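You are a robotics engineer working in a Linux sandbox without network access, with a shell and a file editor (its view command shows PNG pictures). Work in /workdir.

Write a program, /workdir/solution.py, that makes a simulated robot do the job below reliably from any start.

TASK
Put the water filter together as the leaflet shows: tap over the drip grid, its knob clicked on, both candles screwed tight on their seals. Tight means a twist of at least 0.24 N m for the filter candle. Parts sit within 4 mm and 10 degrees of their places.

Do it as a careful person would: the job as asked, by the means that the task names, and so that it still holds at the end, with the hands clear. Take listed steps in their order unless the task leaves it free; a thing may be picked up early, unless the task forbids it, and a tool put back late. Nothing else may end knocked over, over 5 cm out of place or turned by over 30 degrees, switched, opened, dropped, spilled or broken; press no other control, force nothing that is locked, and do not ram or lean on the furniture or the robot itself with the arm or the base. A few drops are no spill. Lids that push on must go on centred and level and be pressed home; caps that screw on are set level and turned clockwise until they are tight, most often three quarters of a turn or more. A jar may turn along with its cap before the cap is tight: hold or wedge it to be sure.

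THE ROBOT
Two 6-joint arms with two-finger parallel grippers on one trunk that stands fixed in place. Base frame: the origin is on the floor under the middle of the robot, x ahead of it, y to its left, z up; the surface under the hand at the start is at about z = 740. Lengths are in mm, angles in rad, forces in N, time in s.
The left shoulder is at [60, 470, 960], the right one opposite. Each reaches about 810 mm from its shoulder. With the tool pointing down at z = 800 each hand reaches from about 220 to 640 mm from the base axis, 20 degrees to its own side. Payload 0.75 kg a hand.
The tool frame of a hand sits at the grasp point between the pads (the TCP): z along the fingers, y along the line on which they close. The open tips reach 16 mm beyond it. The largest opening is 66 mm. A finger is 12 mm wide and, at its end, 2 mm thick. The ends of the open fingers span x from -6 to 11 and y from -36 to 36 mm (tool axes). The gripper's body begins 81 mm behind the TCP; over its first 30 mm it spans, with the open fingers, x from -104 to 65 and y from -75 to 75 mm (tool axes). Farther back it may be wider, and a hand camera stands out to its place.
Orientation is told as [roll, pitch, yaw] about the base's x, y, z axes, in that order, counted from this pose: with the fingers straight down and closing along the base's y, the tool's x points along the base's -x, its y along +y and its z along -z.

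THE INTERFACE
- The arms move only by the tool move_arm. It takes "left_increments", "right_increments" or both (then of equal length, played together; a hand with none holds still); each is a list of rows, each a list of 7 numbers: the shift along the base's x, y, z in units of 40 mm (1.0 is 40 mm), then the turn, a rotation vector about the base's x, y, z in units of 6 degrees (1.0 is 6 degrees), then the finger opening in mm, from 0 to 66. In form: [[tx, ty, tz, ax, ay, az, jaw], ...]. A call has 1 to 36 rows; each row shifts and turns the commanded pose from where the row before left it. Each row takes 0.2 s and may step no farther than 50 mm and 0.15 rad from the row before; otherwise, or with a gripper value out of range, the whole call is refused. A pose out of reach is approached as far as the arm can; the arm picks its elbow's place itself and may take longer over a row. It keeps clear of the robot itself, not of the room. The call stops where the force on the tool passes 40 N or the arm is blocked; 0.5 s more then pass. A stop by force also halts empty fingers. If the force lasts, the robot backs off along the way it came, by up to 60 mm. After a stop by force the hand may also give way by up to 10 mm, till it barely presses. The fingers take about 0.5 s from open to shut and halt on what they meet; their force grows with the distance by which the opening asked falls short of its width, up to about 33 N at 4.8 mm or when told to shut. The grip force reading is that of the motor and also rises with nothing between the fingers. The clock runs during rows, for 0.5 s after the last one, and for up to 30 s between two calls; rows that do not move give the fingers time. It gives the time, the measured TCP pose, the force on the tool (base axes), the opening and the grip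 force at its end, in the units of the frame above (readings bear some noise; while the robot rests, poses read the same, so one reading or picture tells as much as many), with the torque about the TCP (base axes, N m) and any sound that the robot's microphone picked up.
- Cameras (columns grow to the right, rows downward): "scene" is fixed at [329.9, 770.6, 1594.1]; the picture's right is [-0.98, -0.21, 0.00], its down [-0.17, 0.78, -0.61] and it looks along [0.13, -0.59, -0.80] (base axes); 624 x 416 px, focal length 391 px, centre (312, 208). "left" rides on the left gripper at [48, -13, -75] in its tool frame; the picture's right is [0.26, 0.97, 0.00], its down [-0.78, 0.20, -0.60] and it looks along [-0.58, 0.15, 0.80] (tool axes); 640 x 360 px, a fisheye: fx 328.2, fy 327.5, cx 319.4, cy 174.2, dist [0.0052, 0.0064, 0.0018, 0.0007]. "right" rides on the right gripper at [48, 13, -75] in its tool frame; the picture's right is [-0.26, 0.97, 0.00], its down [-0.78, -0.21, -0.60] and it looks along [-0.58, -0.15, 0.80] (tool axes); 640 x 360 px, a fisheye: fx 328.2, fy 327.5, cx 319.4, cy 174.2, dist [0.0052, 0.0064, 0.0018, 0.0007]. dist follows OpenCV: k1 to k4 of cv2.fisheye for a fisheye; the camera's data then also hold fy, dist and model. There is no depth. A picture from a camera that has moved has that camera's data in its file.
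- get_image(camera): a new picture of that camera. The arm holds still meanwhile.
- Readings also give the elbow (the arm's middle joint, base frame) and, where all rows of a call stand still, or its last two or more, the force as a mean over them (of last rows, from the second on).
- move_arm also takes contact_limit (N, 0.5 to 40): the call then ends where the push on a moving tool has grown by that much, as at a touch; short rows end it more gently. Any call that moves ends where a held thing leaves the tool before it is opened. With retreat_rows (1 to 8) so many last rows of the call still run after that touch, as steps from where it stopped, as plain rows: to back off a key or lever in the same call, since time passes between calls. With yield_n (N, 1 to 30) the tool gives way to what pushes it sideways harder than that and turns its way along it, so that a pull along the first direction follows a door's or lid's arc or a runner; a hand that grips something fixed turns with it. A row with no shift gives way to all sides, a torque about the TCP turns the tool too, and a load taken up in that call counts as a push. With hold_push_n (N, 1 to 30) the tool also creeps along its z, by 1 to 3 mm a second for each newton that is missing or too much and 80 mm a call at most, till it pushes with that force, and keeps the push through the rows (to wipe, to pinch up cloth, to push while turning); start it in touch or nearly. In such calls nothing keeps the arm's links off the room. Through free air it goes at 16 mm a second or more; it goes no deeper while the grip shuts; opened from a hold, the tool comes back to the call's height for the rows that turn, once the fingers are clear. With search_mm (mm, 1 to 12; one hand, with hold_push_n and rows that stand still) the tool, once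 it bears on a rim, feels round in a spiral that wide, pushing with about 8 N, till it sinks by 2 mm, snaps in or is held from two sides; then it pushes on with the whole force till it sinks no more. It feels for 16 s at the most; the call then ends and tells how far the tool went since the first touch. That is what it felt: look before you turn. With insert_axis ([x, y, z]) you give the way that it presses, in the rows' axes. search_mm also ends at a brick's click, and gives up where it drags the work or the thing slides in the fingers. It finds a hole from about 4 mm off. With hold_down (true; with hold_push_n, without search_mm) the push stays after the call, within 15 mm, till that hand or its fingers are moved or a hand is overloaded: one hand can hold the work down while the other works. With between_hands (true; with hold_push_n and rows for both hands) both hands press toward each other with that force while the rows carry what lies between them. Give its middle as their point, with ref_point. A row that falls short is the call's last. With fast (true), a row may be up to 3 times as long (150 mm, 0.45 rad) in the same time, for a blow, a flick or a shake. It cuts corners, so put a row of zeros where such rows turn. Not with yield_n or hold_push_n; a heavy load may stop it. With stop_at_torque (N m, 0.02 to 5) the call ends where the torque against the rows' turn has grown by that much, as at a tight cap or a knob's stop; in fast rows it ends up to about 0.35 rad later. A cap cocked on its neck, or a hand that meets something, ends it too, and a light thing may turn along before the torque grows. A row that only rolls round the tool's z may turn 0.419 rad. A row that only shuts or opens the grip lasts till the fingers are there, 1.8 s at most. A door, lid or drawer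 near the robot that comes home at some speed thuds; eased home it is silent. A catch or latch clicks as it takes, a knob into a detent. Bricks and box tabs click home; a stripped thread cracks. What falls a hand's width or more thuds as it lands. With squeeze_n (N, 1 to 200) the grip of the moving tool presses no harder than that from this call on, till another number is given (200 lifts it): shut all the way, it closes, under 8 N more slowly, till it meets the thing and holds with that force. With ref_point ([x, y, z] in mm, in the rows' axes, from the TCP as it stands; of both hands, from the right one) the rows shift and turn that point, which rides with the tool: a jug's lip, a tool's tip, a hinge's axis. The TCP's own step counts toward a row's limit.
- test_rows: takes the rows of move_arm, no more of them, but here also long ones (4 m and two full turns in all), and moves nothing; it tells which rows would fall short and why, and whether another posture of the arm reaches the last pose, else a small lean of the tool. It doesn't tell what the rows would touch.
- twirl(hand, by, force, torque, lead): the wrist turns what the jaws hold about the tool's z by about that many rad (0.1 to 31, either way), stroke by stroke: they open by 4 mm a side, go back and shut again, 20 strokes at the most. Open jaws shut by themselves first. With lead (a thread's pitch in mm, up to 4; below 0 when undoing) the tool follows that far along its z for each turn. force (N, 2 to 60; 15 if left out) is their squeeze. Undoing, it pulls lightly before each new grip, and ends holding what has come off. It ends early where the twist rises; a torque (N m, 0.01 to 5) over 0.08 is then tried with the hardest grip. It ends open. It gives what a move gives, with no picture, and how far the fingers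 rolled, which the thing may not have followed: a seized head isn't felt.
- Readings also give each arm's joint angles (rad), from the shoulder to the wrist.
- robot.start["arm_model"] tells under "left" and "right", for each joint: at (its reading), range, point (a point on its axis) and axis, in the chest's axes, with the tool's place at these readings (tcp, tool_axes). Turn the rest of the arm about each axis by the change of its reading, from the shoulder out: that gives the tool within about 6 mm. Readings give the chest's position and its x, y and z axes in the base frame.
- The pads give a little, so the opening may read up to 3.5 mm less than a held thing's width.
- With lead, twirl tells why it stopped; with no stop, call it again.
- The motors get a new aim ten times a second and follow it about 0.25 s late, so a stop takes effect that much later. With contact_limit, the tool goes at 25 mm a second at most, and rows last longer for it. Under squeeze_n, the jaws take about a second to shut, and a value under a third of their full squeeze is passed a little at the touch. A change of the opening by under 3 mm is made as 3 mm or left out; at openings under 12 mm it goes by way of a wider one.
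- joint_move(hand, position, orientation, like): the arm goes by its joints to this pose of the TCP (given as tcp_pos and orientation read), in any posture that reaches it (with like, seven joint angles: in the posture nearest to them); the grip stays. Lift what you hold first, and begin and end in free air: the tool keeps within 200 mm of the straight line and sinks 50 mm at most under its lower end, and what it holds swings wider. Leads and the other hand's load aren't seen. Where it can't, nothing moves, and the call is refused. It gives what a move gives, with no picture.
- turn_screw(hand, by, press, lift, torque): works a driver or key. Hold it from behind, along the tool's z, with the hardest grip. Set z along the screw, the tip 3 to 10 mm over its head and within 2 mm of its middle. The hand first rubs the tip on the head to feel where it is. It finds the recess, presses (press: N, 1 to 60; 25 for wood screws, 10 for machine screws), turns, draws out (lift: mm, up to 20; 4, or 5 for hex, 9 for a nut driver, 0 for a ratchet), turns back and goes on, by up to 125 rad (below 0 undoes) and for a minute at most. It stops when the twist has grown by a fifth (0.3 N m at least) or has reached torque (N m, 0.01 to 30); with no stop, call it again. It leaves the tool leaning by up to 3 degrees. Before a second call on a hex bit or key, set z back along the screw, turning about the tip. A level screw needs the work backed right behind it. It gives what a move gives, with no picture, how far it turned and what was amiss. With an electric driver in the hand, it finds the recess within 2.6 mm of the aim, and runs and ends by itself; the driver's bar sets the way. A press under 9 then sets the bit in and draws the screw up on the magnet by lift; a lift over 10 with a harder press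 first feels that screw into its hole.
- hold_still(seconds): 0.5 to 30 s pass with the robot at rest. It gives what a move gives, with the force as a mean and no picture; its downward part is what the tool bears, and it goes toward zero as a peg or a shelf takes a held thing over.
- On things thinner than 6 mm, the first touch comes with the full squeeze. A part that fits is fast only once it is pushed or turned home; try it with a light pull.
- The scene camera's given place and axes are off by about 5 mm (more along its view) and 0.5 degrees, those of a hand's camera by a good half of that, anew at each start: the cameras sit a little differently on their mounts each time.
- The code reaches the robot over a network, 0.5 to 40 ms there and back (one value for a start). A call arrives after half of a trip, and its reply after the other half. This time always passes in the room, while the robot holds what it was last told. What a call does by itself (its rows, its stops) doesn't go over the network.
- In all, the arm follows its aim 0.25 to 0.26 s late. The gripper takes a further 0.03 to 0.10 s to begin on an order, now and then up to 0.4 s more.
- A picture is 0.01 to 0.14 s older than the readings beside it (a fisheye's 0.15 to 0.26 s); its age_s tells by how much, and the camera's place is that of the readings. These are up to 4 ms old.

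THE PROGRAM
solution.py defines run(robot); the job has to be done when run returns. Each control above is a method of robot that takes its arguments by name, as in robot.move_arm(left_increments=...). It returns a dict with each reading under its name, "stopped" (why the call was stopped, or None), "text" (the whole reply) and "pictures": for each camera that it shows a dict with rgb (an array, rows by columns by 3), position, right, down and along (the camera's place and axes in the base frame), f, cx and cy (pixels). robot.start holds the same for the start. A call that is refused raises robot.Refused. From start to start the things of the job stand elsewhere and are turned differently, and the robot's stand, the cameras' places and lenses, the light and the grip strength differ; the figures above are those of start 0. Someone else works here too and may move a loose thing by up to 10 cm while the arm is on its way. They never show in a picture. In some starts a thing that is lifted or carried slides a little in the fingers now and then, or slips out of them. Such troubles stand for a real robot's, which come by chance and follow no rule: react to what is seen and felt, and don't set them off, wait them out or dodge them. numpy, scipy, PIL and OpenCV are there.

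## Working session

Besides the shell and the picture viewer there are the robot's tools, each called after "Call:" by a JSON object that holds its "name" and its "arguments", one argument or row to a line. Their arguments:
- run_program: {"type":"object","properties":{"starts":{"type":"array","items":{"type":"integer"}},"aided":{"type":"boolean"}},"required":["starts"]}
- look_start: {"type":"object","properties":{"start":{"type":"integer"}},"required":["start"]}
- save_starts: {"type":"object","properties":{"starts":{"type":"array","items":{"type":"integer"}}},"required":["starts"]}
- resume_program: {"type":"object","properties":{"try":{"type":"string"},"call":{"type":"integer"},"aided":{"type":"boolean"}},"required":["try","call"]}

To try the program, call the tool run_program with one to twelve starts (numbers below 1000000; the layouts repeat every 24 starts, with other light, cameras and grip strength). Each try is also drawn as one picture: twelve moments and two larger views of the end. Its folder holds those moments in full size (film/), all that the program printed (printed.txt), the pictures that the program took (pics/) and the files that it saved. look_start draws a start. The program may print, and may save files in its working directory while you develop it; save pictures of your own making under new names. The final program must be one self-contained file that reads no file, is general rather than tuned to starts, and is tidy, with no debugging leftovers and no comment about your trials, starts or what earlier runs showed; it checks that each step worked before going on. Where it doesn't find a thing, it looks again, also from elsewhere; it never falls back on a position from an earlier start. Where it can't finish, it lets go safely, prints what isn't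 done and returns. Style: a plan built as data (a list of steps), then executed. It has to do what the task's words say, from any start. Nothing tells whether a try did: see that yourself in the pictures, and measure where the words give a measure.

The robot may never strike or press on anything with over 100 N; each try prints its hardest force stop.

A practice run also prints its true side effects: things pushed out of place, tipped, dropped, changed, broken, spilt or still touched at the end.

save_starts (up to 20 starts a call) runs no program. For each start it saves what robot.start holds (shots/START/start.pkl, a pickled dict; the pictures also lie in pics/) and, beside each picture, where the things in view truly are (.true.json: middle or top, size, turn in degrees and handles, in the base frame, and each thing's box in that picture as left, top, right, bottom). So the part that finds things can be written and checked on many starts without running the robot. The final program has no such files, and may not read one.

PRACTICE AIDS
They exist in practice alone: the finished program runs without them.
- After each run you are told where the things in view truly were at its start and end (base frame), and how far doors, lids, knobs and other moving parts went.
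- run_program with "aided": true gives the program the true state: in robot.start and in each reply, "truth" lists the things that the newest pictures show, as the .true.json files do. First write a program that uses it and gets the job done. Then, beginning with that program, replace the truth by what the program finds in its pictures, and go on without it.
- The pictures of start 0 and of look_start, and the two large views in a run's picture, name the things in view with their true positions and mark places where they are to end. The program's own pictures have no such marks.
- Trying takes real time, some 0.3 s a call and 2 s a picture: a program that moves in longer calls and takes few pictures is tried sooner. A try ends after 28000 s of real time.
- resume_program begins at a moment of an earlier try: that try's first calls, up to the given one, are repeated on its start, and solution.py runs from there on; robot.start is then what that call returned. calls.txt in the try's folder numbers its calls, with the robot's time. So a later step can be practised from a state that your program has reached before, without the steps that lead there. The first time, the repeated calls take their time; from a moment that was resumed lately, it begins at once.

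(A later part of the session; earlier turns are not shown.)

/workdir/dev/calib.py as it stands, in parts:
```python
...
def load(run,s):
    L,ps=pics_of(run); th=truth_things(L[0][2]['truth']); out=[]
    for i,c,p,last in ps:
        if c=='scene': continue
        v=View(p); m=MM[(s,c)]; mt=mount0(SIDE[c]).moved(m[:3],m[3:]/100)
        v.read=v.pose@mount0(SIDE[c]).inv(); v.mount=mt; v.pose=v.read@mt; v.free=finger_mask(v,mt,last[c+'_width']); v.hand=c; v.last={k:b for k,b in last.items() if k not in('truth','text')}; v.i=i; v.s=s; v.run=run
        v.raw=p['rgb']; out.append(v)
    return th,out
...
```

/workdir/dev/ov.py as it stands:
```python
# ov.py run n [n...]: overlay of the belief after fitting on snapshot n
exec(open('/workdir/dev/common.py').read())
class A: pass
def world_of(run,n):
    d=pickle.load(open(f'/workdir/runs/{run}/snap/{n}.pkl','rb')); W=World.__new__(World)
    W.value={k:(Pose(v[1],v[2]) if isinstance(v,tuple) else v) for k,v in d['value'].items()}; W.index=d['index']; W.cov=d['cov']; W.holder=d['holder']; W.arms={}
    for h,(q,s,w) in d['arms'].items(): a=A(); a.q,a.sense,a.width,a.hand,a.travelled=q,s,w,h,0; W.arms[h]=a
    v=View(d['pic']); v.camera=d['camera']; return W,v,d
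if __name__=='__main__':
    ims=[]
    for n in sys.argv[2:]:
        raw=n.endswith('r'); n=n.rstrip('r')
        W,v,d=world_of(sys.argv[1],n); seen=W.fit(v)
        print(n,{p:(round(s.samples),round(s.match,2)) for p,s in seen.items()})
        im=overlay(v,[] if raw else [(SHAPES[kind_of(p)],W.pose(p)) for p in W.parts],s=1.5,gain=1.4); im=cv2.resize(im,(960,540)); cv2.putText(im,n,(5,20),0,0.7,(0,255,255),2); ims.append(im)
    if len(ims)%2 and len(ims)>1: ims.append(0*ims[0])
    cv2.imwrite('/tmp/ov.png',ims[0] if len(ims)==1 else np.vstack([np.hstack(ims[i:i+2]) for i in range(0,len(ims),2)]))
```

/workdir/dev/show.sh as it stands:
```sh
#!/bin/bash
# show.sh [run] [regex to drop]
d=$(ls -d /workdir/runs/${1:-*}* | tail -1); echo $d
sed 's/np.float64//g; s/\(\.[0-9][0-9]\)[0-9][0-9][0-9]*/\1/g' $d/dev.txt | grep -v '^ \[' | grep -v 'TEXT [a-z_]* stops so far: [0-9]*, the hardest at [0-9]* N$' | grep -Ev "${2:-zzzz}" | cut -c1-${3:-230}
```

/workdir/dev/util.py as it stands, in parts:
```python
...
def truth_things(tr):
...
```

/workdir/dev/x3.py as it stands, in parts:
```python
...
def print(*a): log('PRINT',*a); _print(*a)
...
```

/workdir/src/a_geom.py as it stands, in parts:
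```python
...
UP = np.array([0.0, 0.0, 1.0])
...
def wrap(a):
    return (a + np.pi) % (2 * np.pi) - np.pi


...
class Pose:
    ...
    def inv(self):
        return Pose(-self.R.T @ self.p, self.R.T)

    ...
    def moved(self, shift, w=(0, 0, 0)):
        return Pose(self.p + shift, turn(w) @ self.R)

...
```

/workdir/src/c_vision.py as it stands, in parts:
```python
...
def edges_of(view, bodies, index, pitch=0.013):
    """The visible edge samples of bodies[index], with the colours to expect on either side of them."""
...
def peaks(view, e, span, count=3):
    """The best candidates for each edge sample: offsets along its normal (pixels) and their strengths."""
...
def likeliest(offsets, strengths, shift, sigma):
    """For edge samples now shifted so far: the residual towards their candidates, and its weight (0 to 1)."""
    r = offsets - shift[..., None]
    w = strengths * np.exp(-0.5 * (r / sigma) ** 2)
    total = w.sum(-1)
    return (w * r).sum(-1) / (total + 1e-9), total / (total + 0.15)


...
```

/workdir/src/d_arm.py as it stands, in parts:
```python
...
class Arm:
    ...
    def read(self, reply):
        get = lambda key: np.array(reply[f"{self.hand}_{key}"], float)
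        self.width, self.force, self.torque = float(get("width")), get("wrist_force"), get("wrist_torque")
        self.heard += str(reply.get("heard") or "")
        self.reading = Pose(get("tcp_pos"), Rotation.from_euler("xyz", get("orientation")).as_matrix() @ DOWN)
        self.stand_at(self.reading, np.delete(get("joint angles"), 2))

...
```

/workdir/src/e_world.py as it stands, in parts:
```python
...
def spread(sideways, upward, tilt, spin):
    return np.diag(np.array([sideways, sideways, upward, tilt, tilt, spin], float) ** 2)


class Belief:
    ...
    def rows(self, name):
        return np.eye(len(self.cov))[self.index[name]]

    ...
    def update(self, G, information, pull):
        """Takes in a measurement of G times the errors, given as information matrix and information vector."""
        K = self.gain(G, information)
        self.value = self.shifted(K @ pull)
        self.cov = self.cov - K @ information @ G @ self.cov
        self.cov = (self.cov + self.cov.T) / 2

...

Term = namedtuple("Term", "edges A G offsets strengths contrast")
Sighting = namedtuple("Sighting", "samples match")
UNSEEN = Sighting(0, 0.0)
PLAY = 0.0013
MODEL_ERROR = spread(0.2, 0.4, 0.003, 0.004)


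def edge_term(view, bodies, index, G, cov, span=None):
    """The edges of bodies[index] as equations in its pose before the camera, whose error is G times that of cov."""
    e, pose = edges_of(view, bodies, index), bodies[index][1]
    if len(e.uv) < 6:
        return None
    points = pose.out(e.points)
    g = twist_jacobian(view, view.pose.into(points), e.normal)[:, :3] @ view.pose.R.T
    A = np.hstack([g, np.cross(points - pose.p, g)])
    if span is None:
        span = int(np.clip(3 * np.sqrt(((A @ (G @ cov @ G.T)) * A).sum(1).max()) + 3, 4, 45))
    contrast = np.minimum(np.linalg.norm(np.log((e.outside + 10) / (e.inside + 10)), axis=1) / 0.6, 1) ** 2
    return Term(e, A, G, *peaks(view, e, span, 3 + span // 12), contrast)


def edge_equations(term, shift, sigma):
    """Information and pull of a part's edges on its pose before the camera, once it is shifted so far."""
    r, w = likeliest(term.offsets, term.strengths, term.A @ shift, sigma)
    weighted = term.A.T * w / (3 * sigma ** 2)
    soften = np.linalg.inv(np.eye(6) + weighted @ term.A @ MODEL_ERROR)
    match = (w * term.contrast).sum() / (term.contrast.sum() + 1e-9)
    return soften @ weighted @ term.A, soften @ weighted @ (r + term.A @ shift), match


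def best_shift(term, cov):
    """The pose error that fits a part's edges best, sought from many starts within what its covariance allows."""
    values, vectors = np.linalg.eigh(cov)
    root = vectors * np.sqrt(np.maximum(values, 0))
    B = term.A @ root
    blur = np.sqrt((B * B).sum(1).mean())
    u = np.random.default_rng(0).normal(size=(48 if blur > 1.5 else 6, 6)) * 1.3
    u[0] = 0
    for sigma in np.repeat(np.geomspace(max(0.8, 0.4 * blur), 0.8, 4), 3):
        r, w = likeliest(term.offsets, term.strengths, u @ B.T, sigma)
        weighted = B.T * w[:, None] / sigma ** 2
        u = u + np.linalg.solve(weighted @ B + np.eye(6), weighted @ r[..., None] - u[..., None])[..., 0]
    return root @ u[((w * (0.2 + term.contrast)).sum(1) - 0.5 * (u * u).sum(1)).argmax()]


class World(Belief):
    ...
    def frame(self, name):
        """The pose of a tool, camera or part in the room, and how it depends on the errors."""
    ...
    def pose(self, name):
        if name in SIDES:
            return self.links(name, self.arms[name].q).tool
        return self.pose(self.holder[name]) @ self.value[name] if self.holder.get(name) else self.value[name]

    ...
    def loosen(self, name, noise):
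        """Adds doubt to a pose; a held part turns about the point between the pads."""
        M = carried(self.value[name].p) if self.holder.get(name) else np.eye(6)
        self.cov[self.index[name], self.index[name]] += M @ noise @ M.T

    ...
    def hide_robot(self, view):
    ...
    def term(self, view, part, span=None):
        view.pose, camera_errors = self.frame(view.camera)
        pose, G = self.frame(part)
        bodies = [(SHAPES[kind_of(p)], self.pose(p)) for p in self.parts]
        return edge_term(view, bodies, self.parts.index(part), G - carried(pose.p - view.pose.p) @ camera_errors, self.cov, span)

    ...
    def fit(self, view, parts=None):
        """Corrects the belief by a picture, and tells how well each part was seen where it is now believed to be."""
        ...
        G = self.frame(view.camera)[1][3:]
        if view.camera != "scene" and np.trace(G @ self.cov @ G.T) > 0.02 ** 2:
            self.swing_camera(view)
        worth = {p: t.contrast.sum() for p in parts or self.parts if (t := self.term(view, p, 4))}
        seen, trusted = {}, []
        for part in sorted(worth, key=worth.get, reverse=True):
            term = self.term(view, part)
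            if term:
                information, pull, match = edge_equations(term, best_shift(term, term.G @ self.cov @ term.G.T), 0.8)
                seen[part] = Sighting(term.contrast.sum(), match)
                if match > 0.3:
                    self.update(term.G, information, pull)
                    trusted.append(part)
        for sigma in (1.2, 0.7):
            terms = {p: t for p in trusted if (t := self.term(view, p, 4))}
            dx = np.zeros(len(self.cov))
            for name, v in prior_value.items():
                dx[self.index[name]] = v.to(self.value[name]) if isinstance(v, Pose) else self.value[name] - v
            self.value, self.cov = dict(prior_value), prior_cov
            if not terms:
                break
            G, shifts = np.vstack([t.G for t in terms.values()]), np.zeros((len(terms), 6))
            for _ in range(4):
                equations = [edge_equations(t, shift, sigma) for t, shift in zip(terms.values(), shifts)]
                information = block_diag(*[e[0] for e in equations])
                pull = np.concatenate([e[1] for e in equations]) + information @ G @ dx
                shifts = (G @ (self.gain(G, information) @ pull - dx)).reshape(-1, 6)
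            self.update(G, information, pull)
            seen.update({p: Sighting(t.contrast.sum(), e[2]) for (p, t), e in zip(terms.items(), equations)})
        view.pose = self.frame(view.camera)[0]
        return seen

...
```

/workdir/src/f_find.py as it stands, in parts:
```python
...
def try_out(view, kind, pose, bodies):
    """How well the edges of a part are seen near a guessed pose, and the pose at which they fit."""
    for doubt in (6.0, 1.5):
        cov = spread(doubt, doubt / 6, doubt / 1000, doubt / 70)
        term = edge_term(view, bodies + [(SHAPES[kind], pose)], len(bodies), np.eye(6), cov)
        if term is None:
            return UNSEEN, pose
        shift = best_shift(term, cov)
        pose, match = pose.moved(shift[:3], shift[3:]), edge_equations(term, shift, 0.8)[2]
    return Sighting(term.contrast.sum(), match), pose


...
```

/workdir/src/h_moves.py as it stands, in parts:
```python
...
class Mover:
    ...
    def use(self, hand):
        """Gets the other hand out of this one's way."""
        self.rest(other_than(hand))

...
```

```bash
cd /workdir && for s in 4 5 6 7 8 9; do echo == $s; dev/show.sh 022_start$s zzz 2000 | grep -oE "#[0-9]+ +look[0-9]+|[a-z 12]+\*:[0-9]+/[0-9.]+ m[0-9.]+ e[-0-9.,]+( t[0-9./]+)?" | paste -s | sed 's/\t#/\n#/g' | grep '\*' | sed 's/#[0-9]* *//' | awk -F'\t' '{printf "%s %s | ", $1, $2} END {print ""}' | sed 's/look//g' | fold -w 4000; done | cut -c1-2600
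```

```text
== 4
11  grid*:144/0.76 m1.6 e-0.5,4.2,-1.2 | 12  grid*:174/0.73 m0.2 e-0.0,5.2,-1.1 | 13  grid*:177/0.77 m0.0 e0.1,5.0,-0.8 t0.4/1 | 17  lid*:111/0.69 m1.7 e2.7,4.7,-0.0 | 20  cage*:114/0.72 m0.4 e-1.3,4.5,-0.4 | 23  cage*:116/0.74 m1.2 e0.4,2.9,0.6 | 26  candle 2*:146/0.74 m1.2 e0.3,3.9,1.8 | 29  seal 2*:135/0.70 m1.6 e2.0,3.8,-1.4 t0.4/1 | 32  seal 1*:120/0.60 m3.1 e0.5,4.8,1.7 t0.5/1 | 38  tap tank*:123/0.42 m3.4 e-0.7,5.9,1.4 | 39  tap tank*:132/0.28 m6.6 e1.0,7.1,3.2 | 40  tap tank*:133/0.28 m0.2 e1.0,7.9,2.7 t0.2/1 | 41  tap tank*:137/0.41 m0.4 e0.8,7.4,2.4 t0.3/1 | 45  knob*:65/0.67 m1.5 e-0.5,6.4,1.4 t1.1/0 | 46  knob*:66/0.68 m0.6 e1.5,3.2,1.5 t0.8/1 | 47  knob*:66/0.65 m0.0 e1.6,3.4,0.6 t0.2/1 | 52  knob*:64/0.63 m1.6 e-0.7,6.7,1.4 t1.0/0 | 53  knob*:63/0.68 m0.4 e1.1,4.2,1.4 t0.2/1 | 54  knob*:64/0.67 m0.1 e1.6,4.3,1.5 t0.1/1 | 59  knob*:62/0.65 m1.9 e-0.2,6.1,1.9 t0.9/1 | 60  knob*:62/0.68 m0.4 e1.7,4.5,1.3 t0.5/1 | 61  knob*:62/0.67 m0.0 e1.8,4.7,-1.4 t0.2/1 | 66  knob*:65/0.65 m1.6 e-1.0,6.7,0.9 | 67  knob*:66/0.68 m0.2 e1.9,5.2,-1.0 t1.4/1 | 68  knob*:65/0.65 m0.0 e0.9,4.0,0.5 t0.7/1 | 73  knob*:64/0.59 m2.0 e-0.6,6.3,1.5 t1.0/1 | 74  knob*:64/0.66 m0.9 e1.4,4.8,1.3 t0.4/1 | 75  knob*:63/0.67 m0.1 e1.0,4.8,1.0 t0.4/1 | 
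== 5
11  grid*:142/0.74 m0.8 e-1.6,-2.3,-0.6 | 12  grid*:170/0.78 m0.3 e-1.6,-1.3,-1.8 | 13  grid*:168/0.82 m0.1 e-2.2,-1.6,-1.5 | 17  lid*:109/0.65 m2.4 e-0.5,-1.1,-0.1 | 20  cage*:116/0.70 m0.7 e-0.8,-1.8,0.1 | 23  candle 2*:146/0.70 m1.4 e-1.5,-1.2,1.4 | 26  seal 1*:128/0.71 m0.8 e-0.4,-1.1,-1.2 | 29  seal 2*:134/0.74 m1.2 e-1.1,-0.7,-0.7 | 37  tap tank*:85/0.41 m3.1 e-0.2,-1.7,1.4 | 38  tap tank*:91/0.44 m3.9 e-1.2,-0.1,0.0 t0.4/1 | 39  tap tank*:94/0.42 m0.3 e0.1,0.7,0.7 t0.2/1 | 43  knob*:60/0.65 m1.3 e-0.6,-0.2,0.3 | 44  knob*:59/0.67 m0.2 e-0.8,-1.0,0.5 t0.7/1 | 45  knob*:58/0.66 m0.1 e-1.4,-1.3,-1.2 t0.2/2 | 51  cage*:123/0.70 m0.9 e-2.4,-1.4,0.1 | 52  cage*:153/0.61 m0.9 e-0.6,-2.0,0.5 | 53  cage*:153/0.63 m0.1 e-0.5,-1.3,-0.6 | 57  dish*:205/0.48 m3.8 e-1.8,-2.0,-0.6 t1.8/1 | 58  dish*:203/0.45 m0.5 e-0.6,-0.9,0.1 t0.4/1 | 59  dish*:203/0.47 m0.1 e-1.1,-1.4,0.8 | 63  cartridge*:139/0.63 m0.2 e-1.7,-0.1,1.2 | 64  cartridge*:143/0.61 m2.7 e-0.5,-1.6,-1.2 t0.4/1 | 65  cartridge*:142/0.66 m0.2 e-1.0,-1.5,-0.0 t0.3/1 | 69  candle tank*:141/0.61 m3.9 e-0.5,-1.3,-0.2 t0.7/1 | 70  candle tank*:140/0.44 m0.5 e0.2,-3.7,1.6 | 71  candle tank*:125/0.34 m0.1 e0.5,-3.0,2.0 | 75  seal 1*:131/0.73 m1.5 e-0.7,-0.3,-1.3 | 76  seal 1*:132/0.66 m2.9 e-0.2,-1.9,-1.0 t0.5/1 | 77  seal 1*:131/0.69 m0.3 e0.2,-1.5,-1.4 t0.2/1 | 81  seal 2*:138/0.72 m1.1 e-0.6,-1.8,-1.2 | 82  seal 2*:137/0.64 m0.6 e-0.4,-1.5,-1.1 t1.1/0 | 83  seal 2*:134/0.65 m0.1 e-0.2,-1.9,-1.3 t0.3/1 | 87  candle 1*:140/0.70 m1.0 e-1.6,-1.8,1.1 t0.8/1 | 88  candle 1*:114/0.71 m0.4 e-1.0,-2.7,2.1 t0.3/1 | 89  candle 1*:134/0.74 m0.2 e-0.7,-2.4,1.7 t0.3/1 | 99  candle 2*:138/0.67 m1.7 e-1.2,-1.6,-0.0 | 100  candle 2*:128/0.65 m2.5 e-0.9,-2.9,1.8 | 101  candle 2*:132/0.64 m0.1 e-1.1,-3.4,1.7 t0.3/1 | 111  lid*:107/0.65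 m0.2 e-0.8,-1.3,-0.2 | 112  lid*:107/0.62 m0.1 e-1.0,-2.4,1.0 | 113  lid*:107/0.63 m0.0 e-1.2,-2.1,0.5 | 
== 6
11  grid*:137/0.76 m1.1 e-4.5,4.5,-0.1 | 12  grid*:165/0.73 m0.3 e-4.7,5.8,-0.8 | 13  grid*:162/0.80 m0.0 e-4.8,5.7,-0.4 | 17  lid*:105/0.67 m1.4 e-3.6,4.9,0.4 | 20  cage*:111/0.71 m1.6 e-6.9,5.4,-0.8 | 23  cage*:114/0.72 m1.3 e-4.4,4.5,0.1 | 26  candle 2*:136/0.76 m1.8 e-5.1,4.3,0.6 t0.9/0 | 29  seal 1*:129/0.69 m2.4 e-3.2,4.9,-1.4 | 32  seal 2*:137/0.73 m1.7 e-4.3,5.7,-0.4 | 40  tap tank*:141/0.54 m9.8 e-5.2,5.8,-3.3 t4.2/4 | 41  tap tank*:157/0.54 m2.0 e-3.8,3.6,0.4 t0.8/1 | 42  tap tank*:160/0.54 m0.2 e-3.2,4.4,2.5 | 46  knob*:56/0.65 m0.9 e-4.6,7.3,0.3 | 47  knob*:57/0.66 m0.3 e-3.8,5.4,0.8 t0.3/1 | 48  knob*:57/0.64 m0.1 e-5.2,4.5,1.3 t0.2/1 | 54  cage*:115/0.72 m0.8 e-3.0,5.3,-1.4 | 55  cage*:154/0.76 m0.2 e-3.8,4.6,-0.0 | 56  cage*:154/0.75 m0.0 e-3.8,5.0,0.0 | 60  dish*:205/0.44 m3.3 e-5.7,4.7,-0.6 t1.1/0 | 61  dish*:206/0.44 m0.6 e-4.0,4.6,2.9 | 62  dish*:205/0.43 m0.1 e-3.8,4.9,1.5 | 66  cartridge*:143/0.64 m1.7 e-6.6,7.1,-0.1 | 67  cartridge*:142/0.57 m0.1 e-4.4,5.0,-0.1 t0.3/1 | 68  cartridge*:143/0.56 m0.2 e-4.8,5.6,0.9 t0.4/1 | 72  candle tank*:123/0.49 m2.8 e-3.5,5.0,0.3 | 73  candle tank*:123/0.43 m0.4 e-2.8,4.2,2.5 t0.6/1 | 74  candle tank*:111/0.38 m0.1 e-3.8,4.2,2.0 | 78  seal 1*:132/0.69 m1.2 e-6.3,5.0,-0.6 t0.4/1 | 79  seal 1*:130/0.68 m0.8 e-2.6,5.1,-1.1 t0.7/1 | 80  seal 1*:131/0.67 m0.1 e-3.6,5.1,-0.4 t0.1/1 | 84  seal 2*:137/0.72 m1.0 e-2.7,4.3,-0.7 | 85  seal 2*:137/0.62 m0.4 e-2.7,4.3,-0.4 | 86  seal 2*:136/0.61 m0.1 e-2.8,4.3,-0.8 | 90  candle 1*:135/0.73 m1.4 e-4.2,5.3,0.6 t1.1/1 | 91  candle 1*:117/0.74 m0.2 e-4.1,4.4,1.5 t0.1/1 | 92  candle 1*:132/0.73 m0.0 e-3.5,4.6,2.3 t0.3/1 | 102  candle 2*:139/0.67 m1.1 e-4.9,4.9,0.1 t0.5/1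 | 103  candle 2*:124/0.69 m0.1 e-3.2,4.4,2.4 | 104  candle 2*:130/0.68 m0.0 e-3.2,4.9,2.5 | 114  lid*:106/0.65 m0.0 e-4.2,4.7,-0.6 | 115  lid*:105/0.64 m0.1 e-1.8,4.6,1.0 | 116  lid*:106/0.66 m0.0 e-2.8,4.5,0.7 | 
== 7
11  grid*:138/0.74 m1.1 e1.5,-10.1,-0.6 | 12  grid*:162/0.74 m0.4 e0.3,-10.8,0.1 | 13  grid*:160/0.78 m0.1 e-0.1,-11.2,0.7 | 17  lid*:111/0.67 m0.8 e-2.2,-9.6,-0.7 t0.3/1 | 20  cage*:115/0.72 m0.9 e1.7,-10.9,-0.6 | 23  candle 2*:149/0.73 m1.5 e-0.8,-10.3,2.4 | 26  seal 1*:130/0.66 m3.7 e-0.0,-10.6,-1.3 t0.7/1 | 29  seal 2*:138/0.74 m1.4 e0.0,-9.4,-1.7 t0.4/1 | 35  tap tank*:105/0.47 m4.8 e3.0,-12.7,-1.4 | 36  tap tank*:119/0.50 m5.1 e-0.7,-7.9,1.8 t0.9/1 | 37  tap tank*:120/0.48 m0.3 e-1.1,-7.4,1.3 t0.2/1 | 41  knob*:60/0.63 m1.5 e1.9,-7.7,-1.0 | 42  knob*:62/0.61 m0.3 e-1.3,-8.4,2.0 t0.5/1 | 43  knob*:57/0.59 m0.0 e-0.7,-8.4,1.8 t0.5/1 | 49  cage*:127/0.71 m0.7 e1.1,-9.9,-0.5 t1.0/1 | 50  cage*:159/0.66 m0.3 e-0.7,-9.7,-0.2 | 51  cage*:159/0.67 m0.1 e-0.8,-9.8,-0.8 | 55  dish*:215/0.43 m1.3 e3.0,-11.5,-1.0 t1.4/0 | 56  dish*:214/0.46 m0.5 e-0.1,-8.9,1.0 | 57  dish*:215/0.47 m0.1 e-0.9,-8.3,1.7 t0.4/1 | 60  dish*:207/0.46 m5.3 e-1.3,-9.6,-0.9 t3.0/2 | 61  dish*:211/0.45 m0.6 e-1.0,-9.1,0.1 t1.5/1 | 62  dish*:207/0.50 m0.2 e-0.7,-9.0,0.5 | 68  cartridge*:147/0.62 m1.6 e2.4,-10.9,-1.5 | 69  cartridge*:148/0.57 m0.2 e-2.1,-8.9,0.9 | 70  cartridge*:147/0.57 m0.1 e-0.7,-9.1,2.3 t0.2/1 | 74  candle tank*:139/0.59 m3.2 e-0.7,-12.6,0.1 t0.7/1 | 75  candle tank*:137/0.43 m0.4 e-0.4,-9.3,1.6 | 76  candle tank*:132/0.37 m0.2 e-0.4,-10.2,1.5 | 80  seal 1*:134/0.69 m1.6 e-2.2,-8.8,-0.9 | 81  seal 1*:136/0.65 m0.7 e0.1,-8.9,-1.9 t0.4/1 | 82  seal 1*:136/0.65 m0.1 e-0.2,-8.9,-1.4 t0.2/1 | 86  seal 2*:133/0.73 m1.1 e-3.0,-9.5,-0.9 | 87  seal 2*:131/0.63 m0.6 e-1.3,-8.5,-1.1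 | 88  seal 2*:132/0.62 m0.0 e-1.2,-8.8,-1.0 | 92  candle 1*:140/0.72 m1.4 e-2.9,-12.7,1.8 | 93  candle 1*:122/0.73 m0.3 e-1.2,-9.5,1.8 t0.3/1 | 94  candle 1*:135/0.74 m0.0 e-1.6,-10.0,1.1 t0.0/1 | 104  candle 2*:145/0.70 m1.0 e-4.1,-11.7,0.5 | 105  candle 2*:134/0.72 m0.2 e-1.3,-10.0,2.6 t0.1/1 | 106  candle 2*:135/0.69 m0.0 e-1.2,-10.4,2.5 | 116  lid*:108/0.64 m0.3 e-2.4,-10.5,0.1 | 117  lid*:108/0.64 m0.1 e-0.9,-9.7,0.6 | 118  lid*:108/0.64 m0.0 e-1.6,-10.0,0.9 | 
== 8
11  grid*:137/0.76 m0.8 e-2.7,-3.5,-0.5 | 12  grid*:163/0.77 m0.3 e-3.2,-2.5,-1.3 | 13  grid*:162/0.82 m0.0 e-4.1,-2.1,-1.3 | 17  lid*:107/0.68 m1.0 e-0.7,-3.9,0.5 | 20  cage*:114/0.70 m0.9 e-4.6,-2.4,-0.8 | 27  candle 1*:138/0.68 m1.7 e-1.6,-3.2,0.7 t0.2/1 | 30  seal 1*:135/0.74 m0.4 e-2.2,-4.0,-0.6 t0.2/1 | 33  seal 2*:138/0.67 m1.8 e-1.6,-3.1,-1.8 t0.3/1 | 39  tap tank*:113/0.59 m7.2 e-4.5,-1.4,-1.6 t2.4/2 | 40  tap tank*:127/0.56 m3.8 e-1.2,-1.6,0.1 t0.8/1 | 44  tap tank*:129/0.41 m6.5 e-3.6,-4.6,-0.4 t0.7/1 | 45  tap tank*:140/0.54 m2.0 e-0.3,-7.5,-0.8 t1.5/1 | 46  tap tank*:141/0.55 m0.2 e0.4,-8.0,-0.4 t0.5/1 | 50  knob*:63/0.50 m1.2 e-2.9,-3.9,-0.3 t0.8/1 | 51  knob*:64/0.64 m0.8 e-1.6,-3.9,-0.1 t0.6/1 | 52  knob*:64/0.65 m0.1 e-1.8,-4.7,-0.4 t0.4/1 | 58  cage*:123/0.68 m1.2 e-3.0,-3.5,0.2 | 59  cage*:153/0.61 m0.4 e-1.2,-5.2,-0.1 t0.2/1 | 60  cage*:153/0.62 m0.1 e-1.5,-3.9,-0.2 | 64  dish*:189/0.45 m3.8 e-6.9,-2.4,-0.8 t1.0/0 | 65  dish*:191/0.39 m1.4 e-1.6,-3.3,0.5 t1.3/1 | 66  dish*:192/0.43 m0.3 e-2.5,-3.7,0.4 t0.1/1 | 70  cartridge*:145/0.68 m0.9 e-5.9,-1.0,-0.2 | 71  cartridge*:145/0.63 m0.2 e-2.1,-3.1,1.5 t0.3/1 | 72  cartridge*:144/0.61 m0.0 e-1.8,-3.0,1.0 | 76  candle tank*:114/0.48 m3.0 e-0.6,-0.3,0.1 | 80  candle tank*:115/0.49 m4.1 e-0.2,0.6,-0.7 t0.9/1 | 84  candle tank*:115/0.53 m2.5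 e0.4,0.1,-1.0 | 85  candle tank*:117/0.44 m0.5 e0.2,-3.8,1.1 | 86  candle tank*:112/0.40 m0.1 e0.0,-3.4,0.0 t0.2/1 | 90  seal 1*:129/0.74 m0.9 e1.8,-4.1,-1.1 t0.5/1 | 91  seal 1*:128/0.68 m0.5 e-0.5,-3.2,-1.6 t0.5/1 | 92  seal 1*:129/0.68 m0.1 e-0.8,-4.1,-1.3 t0.5/1 | 96  seal 2*:132/0.73 m0.6 e2.5,-1.8,-0.5 | 97  seal 2*:133/0.65 m0.4 e0.2,-3.2,-1.2 | 98  seal 2*:132/0.67 m0.1 e0.2,-3.6,-1.8 t0.6/1 | 102  candle 1*:148/0.71 m1.9 e-0.9,-3.1,0.8 | 103  candle 1*:134/0.75 m0.2 e-1.0,-6.0,1.6 | 104  candle 1*:137/0.72 m0.0 e-1.8,-5.5,2.0 t0.3/1 | 116  candle 2*:145/0.66 m1.5 e0.5,-2.7,0.8 | 117  candle 2*:140/0.64 m0.3 e-1.0,-4.6,1.0 | 118  candle 2*:137/0.63 m0.0 e0.2,-3.9,2.0 t0.1/1 | 128  lid*:109/0.63 m0.7 e0.6,-4.0,-0.4 t0.3/1 | 129  lid*:108/0.61 m0.1 e-0.5,-5.7,1.1 | 130  lid*:108/0.62 m0.0 e-0.7,-4.8,1.2 | 
== 9
11  grid*:146/0.74 m0.9 e-1.3,-1.8,-0.7 | 12  grid*:172/0.71 m0.3 e-1.9,-1.1,-1.7 | 13  grid*:171/0.80 m0.1 e-2.5,-0.8,-1.0 | 21  lid*:100/0.65 m1.4 e-3.2,-2.8,0.3 | 24  cage*:117/0.67 m1.1 e-2.1,-2.8,-0.9 | 27  cage*:101/0.63 m1.2 e-1.9,-2.8,-0.6 t0.6/1 | 30  candle 1*:134/0.71 m0.8 e-2.8,-2.9,1.3 | 33  seal 1*:151/0.70 m0.1 e-1.9,-1.6,-0.5 | 39  tap tank*:70/0.44 m5.1 e-0.4,-5.0,0.8 t0.9/0 | 40  tap tank*:72/0.41 m6.0 e-1.9,0.1,0.0 t1.4/0 | 41  tap tank*:70/0.42 m0.2 e-2.2,-0.9,-0.5 t0.2/1 | 45  knob*:63/0.65 m1.0 e-0.3,-1.4,-0.1 | 46  knob*:64/0.66 m0.5 e-2.9,-1.2,-0.6 t0.2/1 | 47  knob*:64/0.64 m0.0 e-2.6,-2.1,-0.6 t0.7/1 | 53  cage*:99/0.72 m1.3 e-3.7,-3.6,-0.5 | 54  cage*:124/0.74 m0.1 e-2.5,-2.8,0.2 t0.3/1 | 55  cage*:124/0.76 m0.1 e-3.1,-3.3,0.2 t0.1/1 | 59  dish*:206/0.45 m3.3 e-0.8,-2.5,-0.4 t2.1/1 | 60  dish*:206/0.46 m0.6 e-2.6,-2.3,1.3 | 61  dish*:207/0.48 m0.1 e-3.5,-2.7,-0.4 | 65  cartridge*:143/0.63 m0.3 e-1.5,-1.4,0.2 | 66  cartridge*:143/0.66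 m0.2 e-3.5,-2.7,1.7 t0.6/1 | 67  cartridge*:143/0.64 m0.1 e-3.9,-2.6,0.8 t0.3/1 | 71  candle tank*:132/0.55 m1.8 e-1.4,-3.6,0.4 | 72  candle tank*:122/0.47 m0.3 e-0.9,-2.5,1.1 | 73  candle tank*:115/0.43 m0.1 e-0.8,-2.0,1.0 | 77  seal 1*:152/0.71 m1.2 e-3.6,-3.0,-2.0 | 78  seal 1*:151/0.65 m0.7 e-1.0,-2.6,-1.1 t0.6/1 | 79  seal 1*:151/0.67 m0.1 e-1.2,-2.9,-1.4 t0.6/1 | 83  seal 2*:147/0.60 m1.2 e-2.4,-1.8,0.3 t1.1/1 | 
```

```bash
cd /workdir && dev/show.sh 021_start2 zzz 260 | grep -B14 -A12 "TEXT.*left the tool"; dev/show.sh 017_start0 zzz 200 | grep -B6 -A3 "TEXT.*left the tool"
```

```text
 476 #130   mv l 6 [ 319 -185  865] err [ -2.    3.7 -16.2] [ 0 15 14  5 -1  2] F [  8 -23  -1] w 15.1  
 479 #131   look32 left [-1.2 -0.8  2. ] [-9. -0. -1.] stand:136/0.39 m4.4 e-11.4,-4.0,0.1
 481 #131 === STATE 131 before step 3
 481 #131 STEP 3 set the tap tank on the stand, its tap over the grid clock 
 486 #132   look33 s [0.5 0.1 0.4] [-0.  1.  0.] stand:51/0.68 m0.2 e-11.5,-3.8,0.1; grid:5/0.41 m2.5 e-12.8,-12.3,-0.1
 486 #132 SEEK []
 486 #132 INSERT tap tank
 486 #132 PICK tap tank Grasp(hand='left', bearing=3.40, side=1, lean=0.52)
 492 #133   mv l 27 [600 334 899] err [ 0.3 -0.1 -6.9] [  1  18 -11  -6   6   3] F [ 5 -1 -1] w 21.1  
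 495 #134   look34 left [-0.4 -0.4 -1.2] [-1.  6. -0.] tap tank:163/0.58 m1.5 e-10.6,-3.0,0.1; stand:86/0.68 m0.2 e-11.4,-4.1,0.1; grid:18/0.70 m6.1 e-11.7,-6.3,-0.2
 497 #135   mv l 3 [603 334 881] err [-1.1 -0.5 -8.7] [ 1 16 -1  2 -1 -1] F [13  0  0] w 21.1  
 499 #136   mv l 2 [603 334 882] err [0.5 0.4 0. ] [-1 -2  4  2 -7 -7] F [14 -1  2] w 21.1  
 502 #137   mv l 5 [603 334 854] err [-3.   1.1 -7.5] [ 0  7 11 -4 -5  2] F [-11   1  -4] w 21.1  
 503 #138   mv l 2 [603 334 855] err [ 0.8 -0.6  1.2] [ 1 -3  3  2 -7  1] F [12  0 -1] w 21.1  
 509 #140    TEXT move_arm stopped in row 7 (left hand): the held thing left the tool; the commanded pose is now the measured one
 509 #140   mv l 4 [603 333 879] err [ 1.5 -1.   8.9] [  1 -15  -1   4  -1 -13] F [-2  1 -2] w 0.0  stopped in row 7 (left hand): the held thing left the tool; the commanded pose is now the measured one
 509 #140 PRINT Trouble in 'set the tap tank on the stand, its tap over the grid': the left hand was stopped (stopped in row 7 (left hand): the held thing left the tool; the commanded pose is now the measured one)
 509 #140 EMPTY_HANDS
 514 #142   mv l 9 [604 331 958] err [-1.4 -0.5 -1.6] [-1  2  2  5  6 -4] F [-4  0 -1] w 10.0  
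 519 #143   mv l 13 [ 341  471 1010] err [-1.  -0.5  1.1] [-2 -8  4  5 -2 -2] F [1 0 3] w 10.0  
 522 #145   mv r 1 [ 342 -472 1009] err [-0.4  0.1 -1.6] [ 2  5  1 -2  2  2] F [ 1 -1 -3] w 41.9  
 525 #147   look35 s [0.8 0.1 1. ] [0. 1. 0.] tap tank:95/0.50 m6.4 e-12.1,-1.5,-0.0; stand:79/0.63 m0.1 e-11.4,-4.0,0.0; grid:9/0.67 m1.0 e-11.4,-5.3,-0.2
 525 #147 SEEK []
 525 #147 INSERT tap tank
 540 #147 PRINT Trouble in 'set the tap tank on the stand, its tap over the grid': the tap tank cannot be brought within reach
 540 #147 EMPTY_HANDS
 554 #148   mv l 1 [ 341  471 1009] err [ 0.5  0.4 -1.5] [-1  7 -2 -1  2  0] F [ 2  1 -1] w 10.0  
  61 #491    TRUE candle tank [378.0, -94.0, 984.0] -102.0 1 [935.0, 1034.0]
  61 #491    TRUE filter candle [541.0, -257.0, 776.0] 85.0 0 [740.0, 812.0]
  61 #491    TRUE filter candle [386.0, -53.0, 1000.0] 151.0 1 [964.0, 1036.0]
  70 #493 back [ 377.9  -56.7 1037.5] q6 -2.798 lag -6 Tz -0.010 F [ -7. -11.  -8.] w 56.8 0.1 1035.3
  71 #494   mv r 1 [ 383  -47 1036] err [-0.1 -0.2 -3.2] [ 0  3  6  1 -1 -2] F [ 9 12  5] w 56.8  
  73 #495   mv r 1 [ 384  -47 1037] err [ 0.6 -0.3  2.1] [-1 -5  3 -1 -4 -3] F [ -8 -11  -7] w 56.8  
  81 #497    TEXT move_arm stopped in row 3 (right hand): the held thing left the tool; the commanded pose is now the measured one
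  81 #497   mv r 1 [ 384  -49 1044] err [-0.  -0.4  3.6] [ 0 -2 -8 -2  5  0] F [12 18 14] w 26.9 push stopped in row 3 (right hand): the held thing left the tool; the commanded pose is now the measure
  81 #497 Traceback (most recent call last):
  File "solution.py", line 1850, in run
```

```bash
cd /workdir && cp -r src /tmp/src_bak3 && python3 - <<'E'
import re
p='src/e_world.py'; s=open(p).read()
s=s.replace('''Term = namedtuple("Term", "edges A G offsets strengths contrast")
Sighting = namedtuple("Sighting", "samples match")
UNSEEN = Sighting(0, 0.0)
''','''Term = namedtuple("Term", "edges A G offsets strengths contrast aside")
# samples: how much of a part's edges is in view. match: the share of them that is found. aside: how many of those
# belong to its tray, tap or studs, which alone tell the way it faces.
Sighting = namedtuple("Sighting", "samples match aside")
UNSEEN = Sighting(0, 0.0, 0)
''')
s=s.replace('''    e, pose = edges_of(view, bodies, index), bodies[index][1]
''','''    e, (shape, pose) = edges_of(view, bodies, index), bodies[index]
''')
s=s.replace('''    return Term(e, A, G, *peaks(view, e, span, 3 + span // 12), contrast)
''','''    aside = np.array([any(solid.at) for solid in shape])[e.source[:, 0].astype(int)]
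    return Term(e, A, G, *peaks(view, e, span, 3 + span // 12), contrast, aside)
''')
s=s.replace('''    """Information and pull of a part's edges on its pose before the camera, once it is shifted so far."""
    r, w = likeliest(term.offsets, term.strengths, term.A @ shift, sigma)
    weighted = term.A.T * w / (3 * sigma ** 2)
    soften = np.linalg.inv(np.eye(6) + weighted @ term.A @ MODEL_ERROR)
    match = (w * term.contrast).sum() / (term.contrast.sum() + 1e-9)
    return soften @ weighted @ term.A, soften @ weighted @ (r + term.A @ shift), match
''','''    """Information and pull of a part's edges on its pose before the camera, shifted so far; and how it is seen."""
    r, w = likeliest(term.offsets, term.strengths, term.A @ shift, sigma)
    match = (w * term.contrast).sum() / (term.contrast.sum() + 1e-9)
    if w[term.aside].sum() < max(GATE[0], GATE[1] * term.aside.sum()):
        w = w * ~term.aside
    weighted = term.A.T * w / (3 * sigma ** 2)
    soften = np.linalg.inv(np.eye(6) + weighted @ term.A @ MODEL_ERROR)
    return (soften @ weighted @ term.A, soften @ weighted @ (r + term.A @ shift),
            Sighting(term.contrast.sum(), match, w[term.aside].sum()))
''')
s=s.replace('''    blur = np.sqrt((B * B).sum(1).mean())
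    u = np.random.default_rng(0).normal(size=(48 if blur > 1.5 else 6, 6)) * 1.3
    u[0] = 0
    for sigma in np.repeat(np.geomspace(max(0.8, 0.4 * blur), 0.8, 4), 3):
        r, w = likeliest(term.offsets, term.strengths, u @ B.T, sigma)
        weighted = B.T * w[:, None] / sigma ** 2
''','''    blur = np.linalg.norm(B, axis=1)
    u = np.random.default_rng(0).normal(size=(48 if blur.max() > 2 else 6, 6)) * 1.3
    u[0] = 0
    for sigma in np.repeat(np.geomspace(np.maximum(0.8, 0.4 * blur), 0.8, 4), 3, axis=0):
        r, w = likeliest(term.offsets, term.strengths, u @ B.T, sigma[:, None])
        weighted = B.T * w[:, None] / sigma ** 2
''')
s=s.replace('''                information, pull, match = edge_equations(term, best_shift(term, term.G @ self.cov @ term.G.T), 0.8)
                seen[part] = Sighting(term.contrast.sum(), match)
                if match > 0.3:
''','''                information, pull, seen[part] = edge_equations(term, best_shift(term, term.G @ self.cov @ term.G.T), 0.8)
                if seen[part].match > 0.3:
''')
s=s.replace('''            seen.update({p: Sighting(t.contrast.sum(), e[2]) for (p, t), e in zip(terms.items(), equations)})
''','''            seen.update({p: e[2] for p, e in zip(terms, equations)})
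''')
s=s.replace("PLAY = 0.0013\n","PLAY = 0.0013\nGATE = [0, 0]\n")
open(p,'w').write(s)
p='src/f_find.py'; s=open(p).read()
s=s.replace('''        pose, match = pose.moved(shift[:3], shift[3:]), edge_equations(term, shift, 0.8)[2]
    return Sighting(term.contrast.sum(), match), pose
''','''        pose, seen = pose.moved(shift[:3], shift[3:]), edge_equations(term, shift, 0.8)[2]
    return seen, pose
''')
open(p,'w').write(s)
E
cat > dev/y2.py <<'E'
__name__='x'; exec(open('/workdir/dev/ov.py').read())
rng=np.random.default_rng(1); rows=[]
for run in sys.argv[1].split(','):
  for n in range(10,135):
    if not os.path.exists(f'/workdir/runs/{run}/snap/{n}.pkl'): break
    for p in ('stand','tap tank','candle tank'):
        W,v,d=world_of(run,n); c=[t for k,t in truth_things(d['truth'] or []) if k==p]
        if p not in W.parts or not c or W.holder[p]: continue
        W.hide_robot(v); t=W.term(v,p,4)
        if not t or t.aside.sum()==0 or n%2==(p=='candle tank'): continue
        err=lambda: (wrap(W.pose(p).yaw-c[0].yaw) if p!='candle tank' else wrap(2*(W.pose(p).yaw-c[0].yaw))/2)
        W.value[p]=W.value[p].moved(np.zeros(3),UP*(rng.normal()*0.06-err())); e0=err(); W.loosen(p,spread(1,0,0,0.06))
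        s=W.fit(v,[p]).get(p,UNSEEN); t=W.term(v,p,4); G=W.frame(p)[1]
        rows.append((run,n,p,v.camera[0],np.degrees(e0),np.degrees(err()),np.degrees(np.sqrt(G[5]@W.cov@G[5])),t.aside.sum() if t else 0,s.aside,s.match))
pickle.dump(rows,open(sys.argv[2],'wb'))
E
export OMP_NUM_THREADS=1; time (python3 dev/y2.py 022_start4,022_start5,022_start6 /tmp/y_a.pkl & python3 dev/y2.py 022_start7,022_start8,022_start9 /tmp/y_b.pkl; wait)
python3 - <<'E'
import pickle,numpy as np,matplotlib
matplotlib.use('Agg'); import matplotlib.pyplot as plt
R=pickle.load(open('/tmp/y_a.pkl','rb'))+pickle.load(open('/tmp/y_b.pkl','rb'))
fig,ax=plt.subplots(1,3,figsize=(16,6))
for a,p in zip(ax,('stand','tap tank','candle tank')):
    X=np.array([r[4:] for r in R if r[2]==p],float); sc=np.array([r[3]=='s' for r in R if r[2]==p])
    for m,mk in ((sc,'^'),(~sc,'o')): a.scatter(X[m,4]+0.1,X[m,4]/(X[m,3]+1e-9),c=np.abs(X[m,1]),vmin=0,vmax=5,cmap='jet',marker=mk,s=25)
    a.set_xscale('log'); a.set_title(p); a.grid()
plt.tight_layout(); plt.savefig('/tmp/y.png',dpi=80)
E
```

```text
real	1m25.729s
user	2m26.325s
sys	0m3.495s
Traceback (most recent call last):
  File "<stdin>", line 1, in <module>
ModuleNotFoundError: No module named 'matplotlib'
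```

```bash
cd /workdir && cat > dev/y3.py <<'E'
import pickle,numpy as np
R=pickle.load(open('/tmp/y_a.pkl','rb'))+pickle.load(open('/tmp/y_b.pkl','rb'))
for p in ('stand','tap tank','candle tank'):
  for cam in ('hand','scene'):
    X=np.array([r[4:] for r in R if r[2]==p and (r[3]=='s')==(cam=='scene')],float)
    print(p,cam,len(X),'rows: found samples; cols: share <.25 .25-.4 .4-.55 >.55 ; n/bad(>2.5deg)/rms')
    for lo,hi in ((0,3),(3,6),(6,10),(10,16),(16,30),(30,999)):
        out=[]
        for a,b in ((0,.25),(.25,.4),(.4,.55),(.55,1.1)):
            sh=X[:,4]/(X[:,3]+1e-9); m=(X[:,4]>=lo)&(X[:,4]<hi)&(sh>=a)&(sh<b)&(X[:,5]>0.3)
            out.append(f'{m.sum():3d}/{(abs(X[m,1])>2.5).sum():2d}/{np.sqrt((X[m,1]**2).mean()) if m.any() else 0:4.1f}')
        print(f'  {lo:2d}-{hi:3d}','   '.join(out))
E
python3 dev/y3.py
```

```text
stand hand 74 rows: found samples; cols: share <.25 .25-.4 .4-.55 >.55 ; n/bad(>2.5deg)/rms
   0-  3  12/ 9/ 5.3     1/ 1/ 2.6     2/ 1/ 3.9     1/ 1/ 7.5
   3-  6   2/ 0/ 1.3     2/ 0/ 1.0     0/ 0/ 0.0     1/ 0/ 0.4
   6- 10   0/ 0/ 0.0     0/ 0/ 0.0     1/ 0/ 0.4     3/ 0/ 0.9
  10- 16   0/ 0/ 0.0     0/ 0/ 0.0     0/ 0/ 0.0     3/ 0/ 1.1
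  16- 30   0/ 0/ 0.0     1/ 0/ 0.6     1/ 0/ 0.1     8/ 0/ 1.3
  30-999   0/ 0/ 0.0     1/ 0/ 0.4    10/ 0/ 0.9    19/ 0/ 0.4
stand scene 30 rows: found samples; cols: share <.25 .25-.4 .4-.55 >.55 ; n/bad(>2.5deg)/rms
   0-  3   0/ 0/ 0.0     0/ 0/ 0.0     2/ 1/ 2.9     1/ 1/ 3.1
   3-  6   0/ 0/ 0.0     0/ 0/ 0.0     2/ 0/ 0.9     1/ 0/ 0.3
   6- 10   0/ 0/ 0.0     0/ 0/ 0.0     9/ 0/ 0.8     2/ 0/ 0.9
  10- 16   0/ 0/ 0.0     0/ 0/ 0.0     9/ 0/ 0.8     2/ 0/ 0.3
  16- 30   0/ 0/ 0.0     0/ 0/ 0.0     1/ 0/ 0.6     1/ 0/ 0.7
  30-999   0/ 0/ 0.0     0/ 0/ 0.0     0/ 0/ 0.0     0/ 0/ 0.0
tap tank hand 41 rows: found samples; cols: share <.25 .25-.4 .4-.55 >.55 ; n/bad(>2.5deg)/rms
   0-  3   4/ 2/ 2.7     0/ 0/ 0.0     0/ 0/ 0.0     0/ 0/ 0.0
   3-  6   1/ 1/ 6.2     1/ 0/ 0.0     0/ 0/ 0.0     0/ 0/ 0.0
   6- 10   2/ 0/ 0.3     1/ 0/ 0.6     2/ 0/ 0.9     1/ 0/ 0.8
  10- 16   0/ 0/ 0.0     0/ 0/ 0.0     0/ 0/ 0.0     1/ 0/ 0.7
  16- 30   0/ 0/ 0.0     0/ 0/ 0.0     1/ 0/ 0.3     2/ 0/ 0.4
  30-999   0/ 0/ 0.0     0/ 0/ 0.0     2/ 0/ 0.7     9/ 0/ 0.5
tap tank scene 29 rows: found samples; cols: share <.25 .25-.4 .4-.55 >.55 ; n/bad(>2.5deg)/rms
   0-  3   0/ 0/ 0.0     0/ 0/ 0.0     0/ 0/ 0.0     0/ 0/ 0.0
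   3-  6   0/ 0/ 0.0     1/ 1/ 3.1     3/ 1/ 1.9     3/ 0/ 0.8
   6- 10   0/ 0/ 0.0     1/ 1/ 5.4     2/ 2/ 3.3     1/ 0/ 0.7
  10- 16   0/ 0/ 0.0     0/ 0/ 0.0     1/ 0/ 0.9     7/ 0/ 0.4
  16- 30   0/ 0/ 0.0     0/ 0/ 0.0     0/ 0/ 0.0     5/ 0/ 0.6
  30-999   0/ 0/ 0.0     0/ 0/ 0.0     0/ 0/ 0.0     0/ 0/ 0.0
candle tank hand 122 rows: found samples; cols: share <.25 .25-.4 .4-.55 >.55 ; n/bad(>2.5deg)/rms
   0-  3   4/ 1/ 2.0     0/ 0/ 0.0     1/ 0/ 1.4     0/ 0/ 0.0
   3-  6   2/ 1/ 5.9     2/ 0/ 1.2     1/ 0/ 1.1     5/ 0/ 1.4
   6- 10   1/ 0/ 0.6     0/ 0/ 0.0     3/ 0/ 0.7    12/ 0/ 1.2
  10- 16   0/ 0/ 0.0     2/ 0/ 1.2     6/ 1/ 2.8    19/ 2/ 2.0
  16- 30   0/ 0/ 0.0     1/ 0/ 0.7     8/ 1/ 2.1    32/ 0/ 0.9
  30-999   0/ 0/ 0.0     0/ 0/ 0.0     0/ 0/ 0.0    15/ 0/ 0.5
candle tank scene 48 rows: found samples; cols: share <.25 .25-.4 .4-.55 >.55 ; n/bad(>2.5deg)/rms
   0-  3   0/ 0/ 0.0     0/ 0/ 0.0     0/ 0/ 0.0     0/ 0/ 0.0
   3-  6   0/ 0/ 0.0     0/ 0/ 0.0     1/ 0/ 0.4     1/ 0/ 0.9
   6- 10   0/ 0/ 0.0     0/ 0/ 0.0     1/ 1/ 4.8     5/ 0/ 0.7
  10- 16   0/ 0/ 0.0     0/ 0/ 0.0     1/ 0/ 0.1    18/ 2/ 1.4
  16- 30   0/ 0/ 0.0     0/ 0/ 0.0     0/ 0/ 0.0    21/ 0/ 0.7
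  30-999   0/ 0/ 0.0     0/ 0/ 0.0     0/ 0/ 0.0     0/ 0/ 0.0
```

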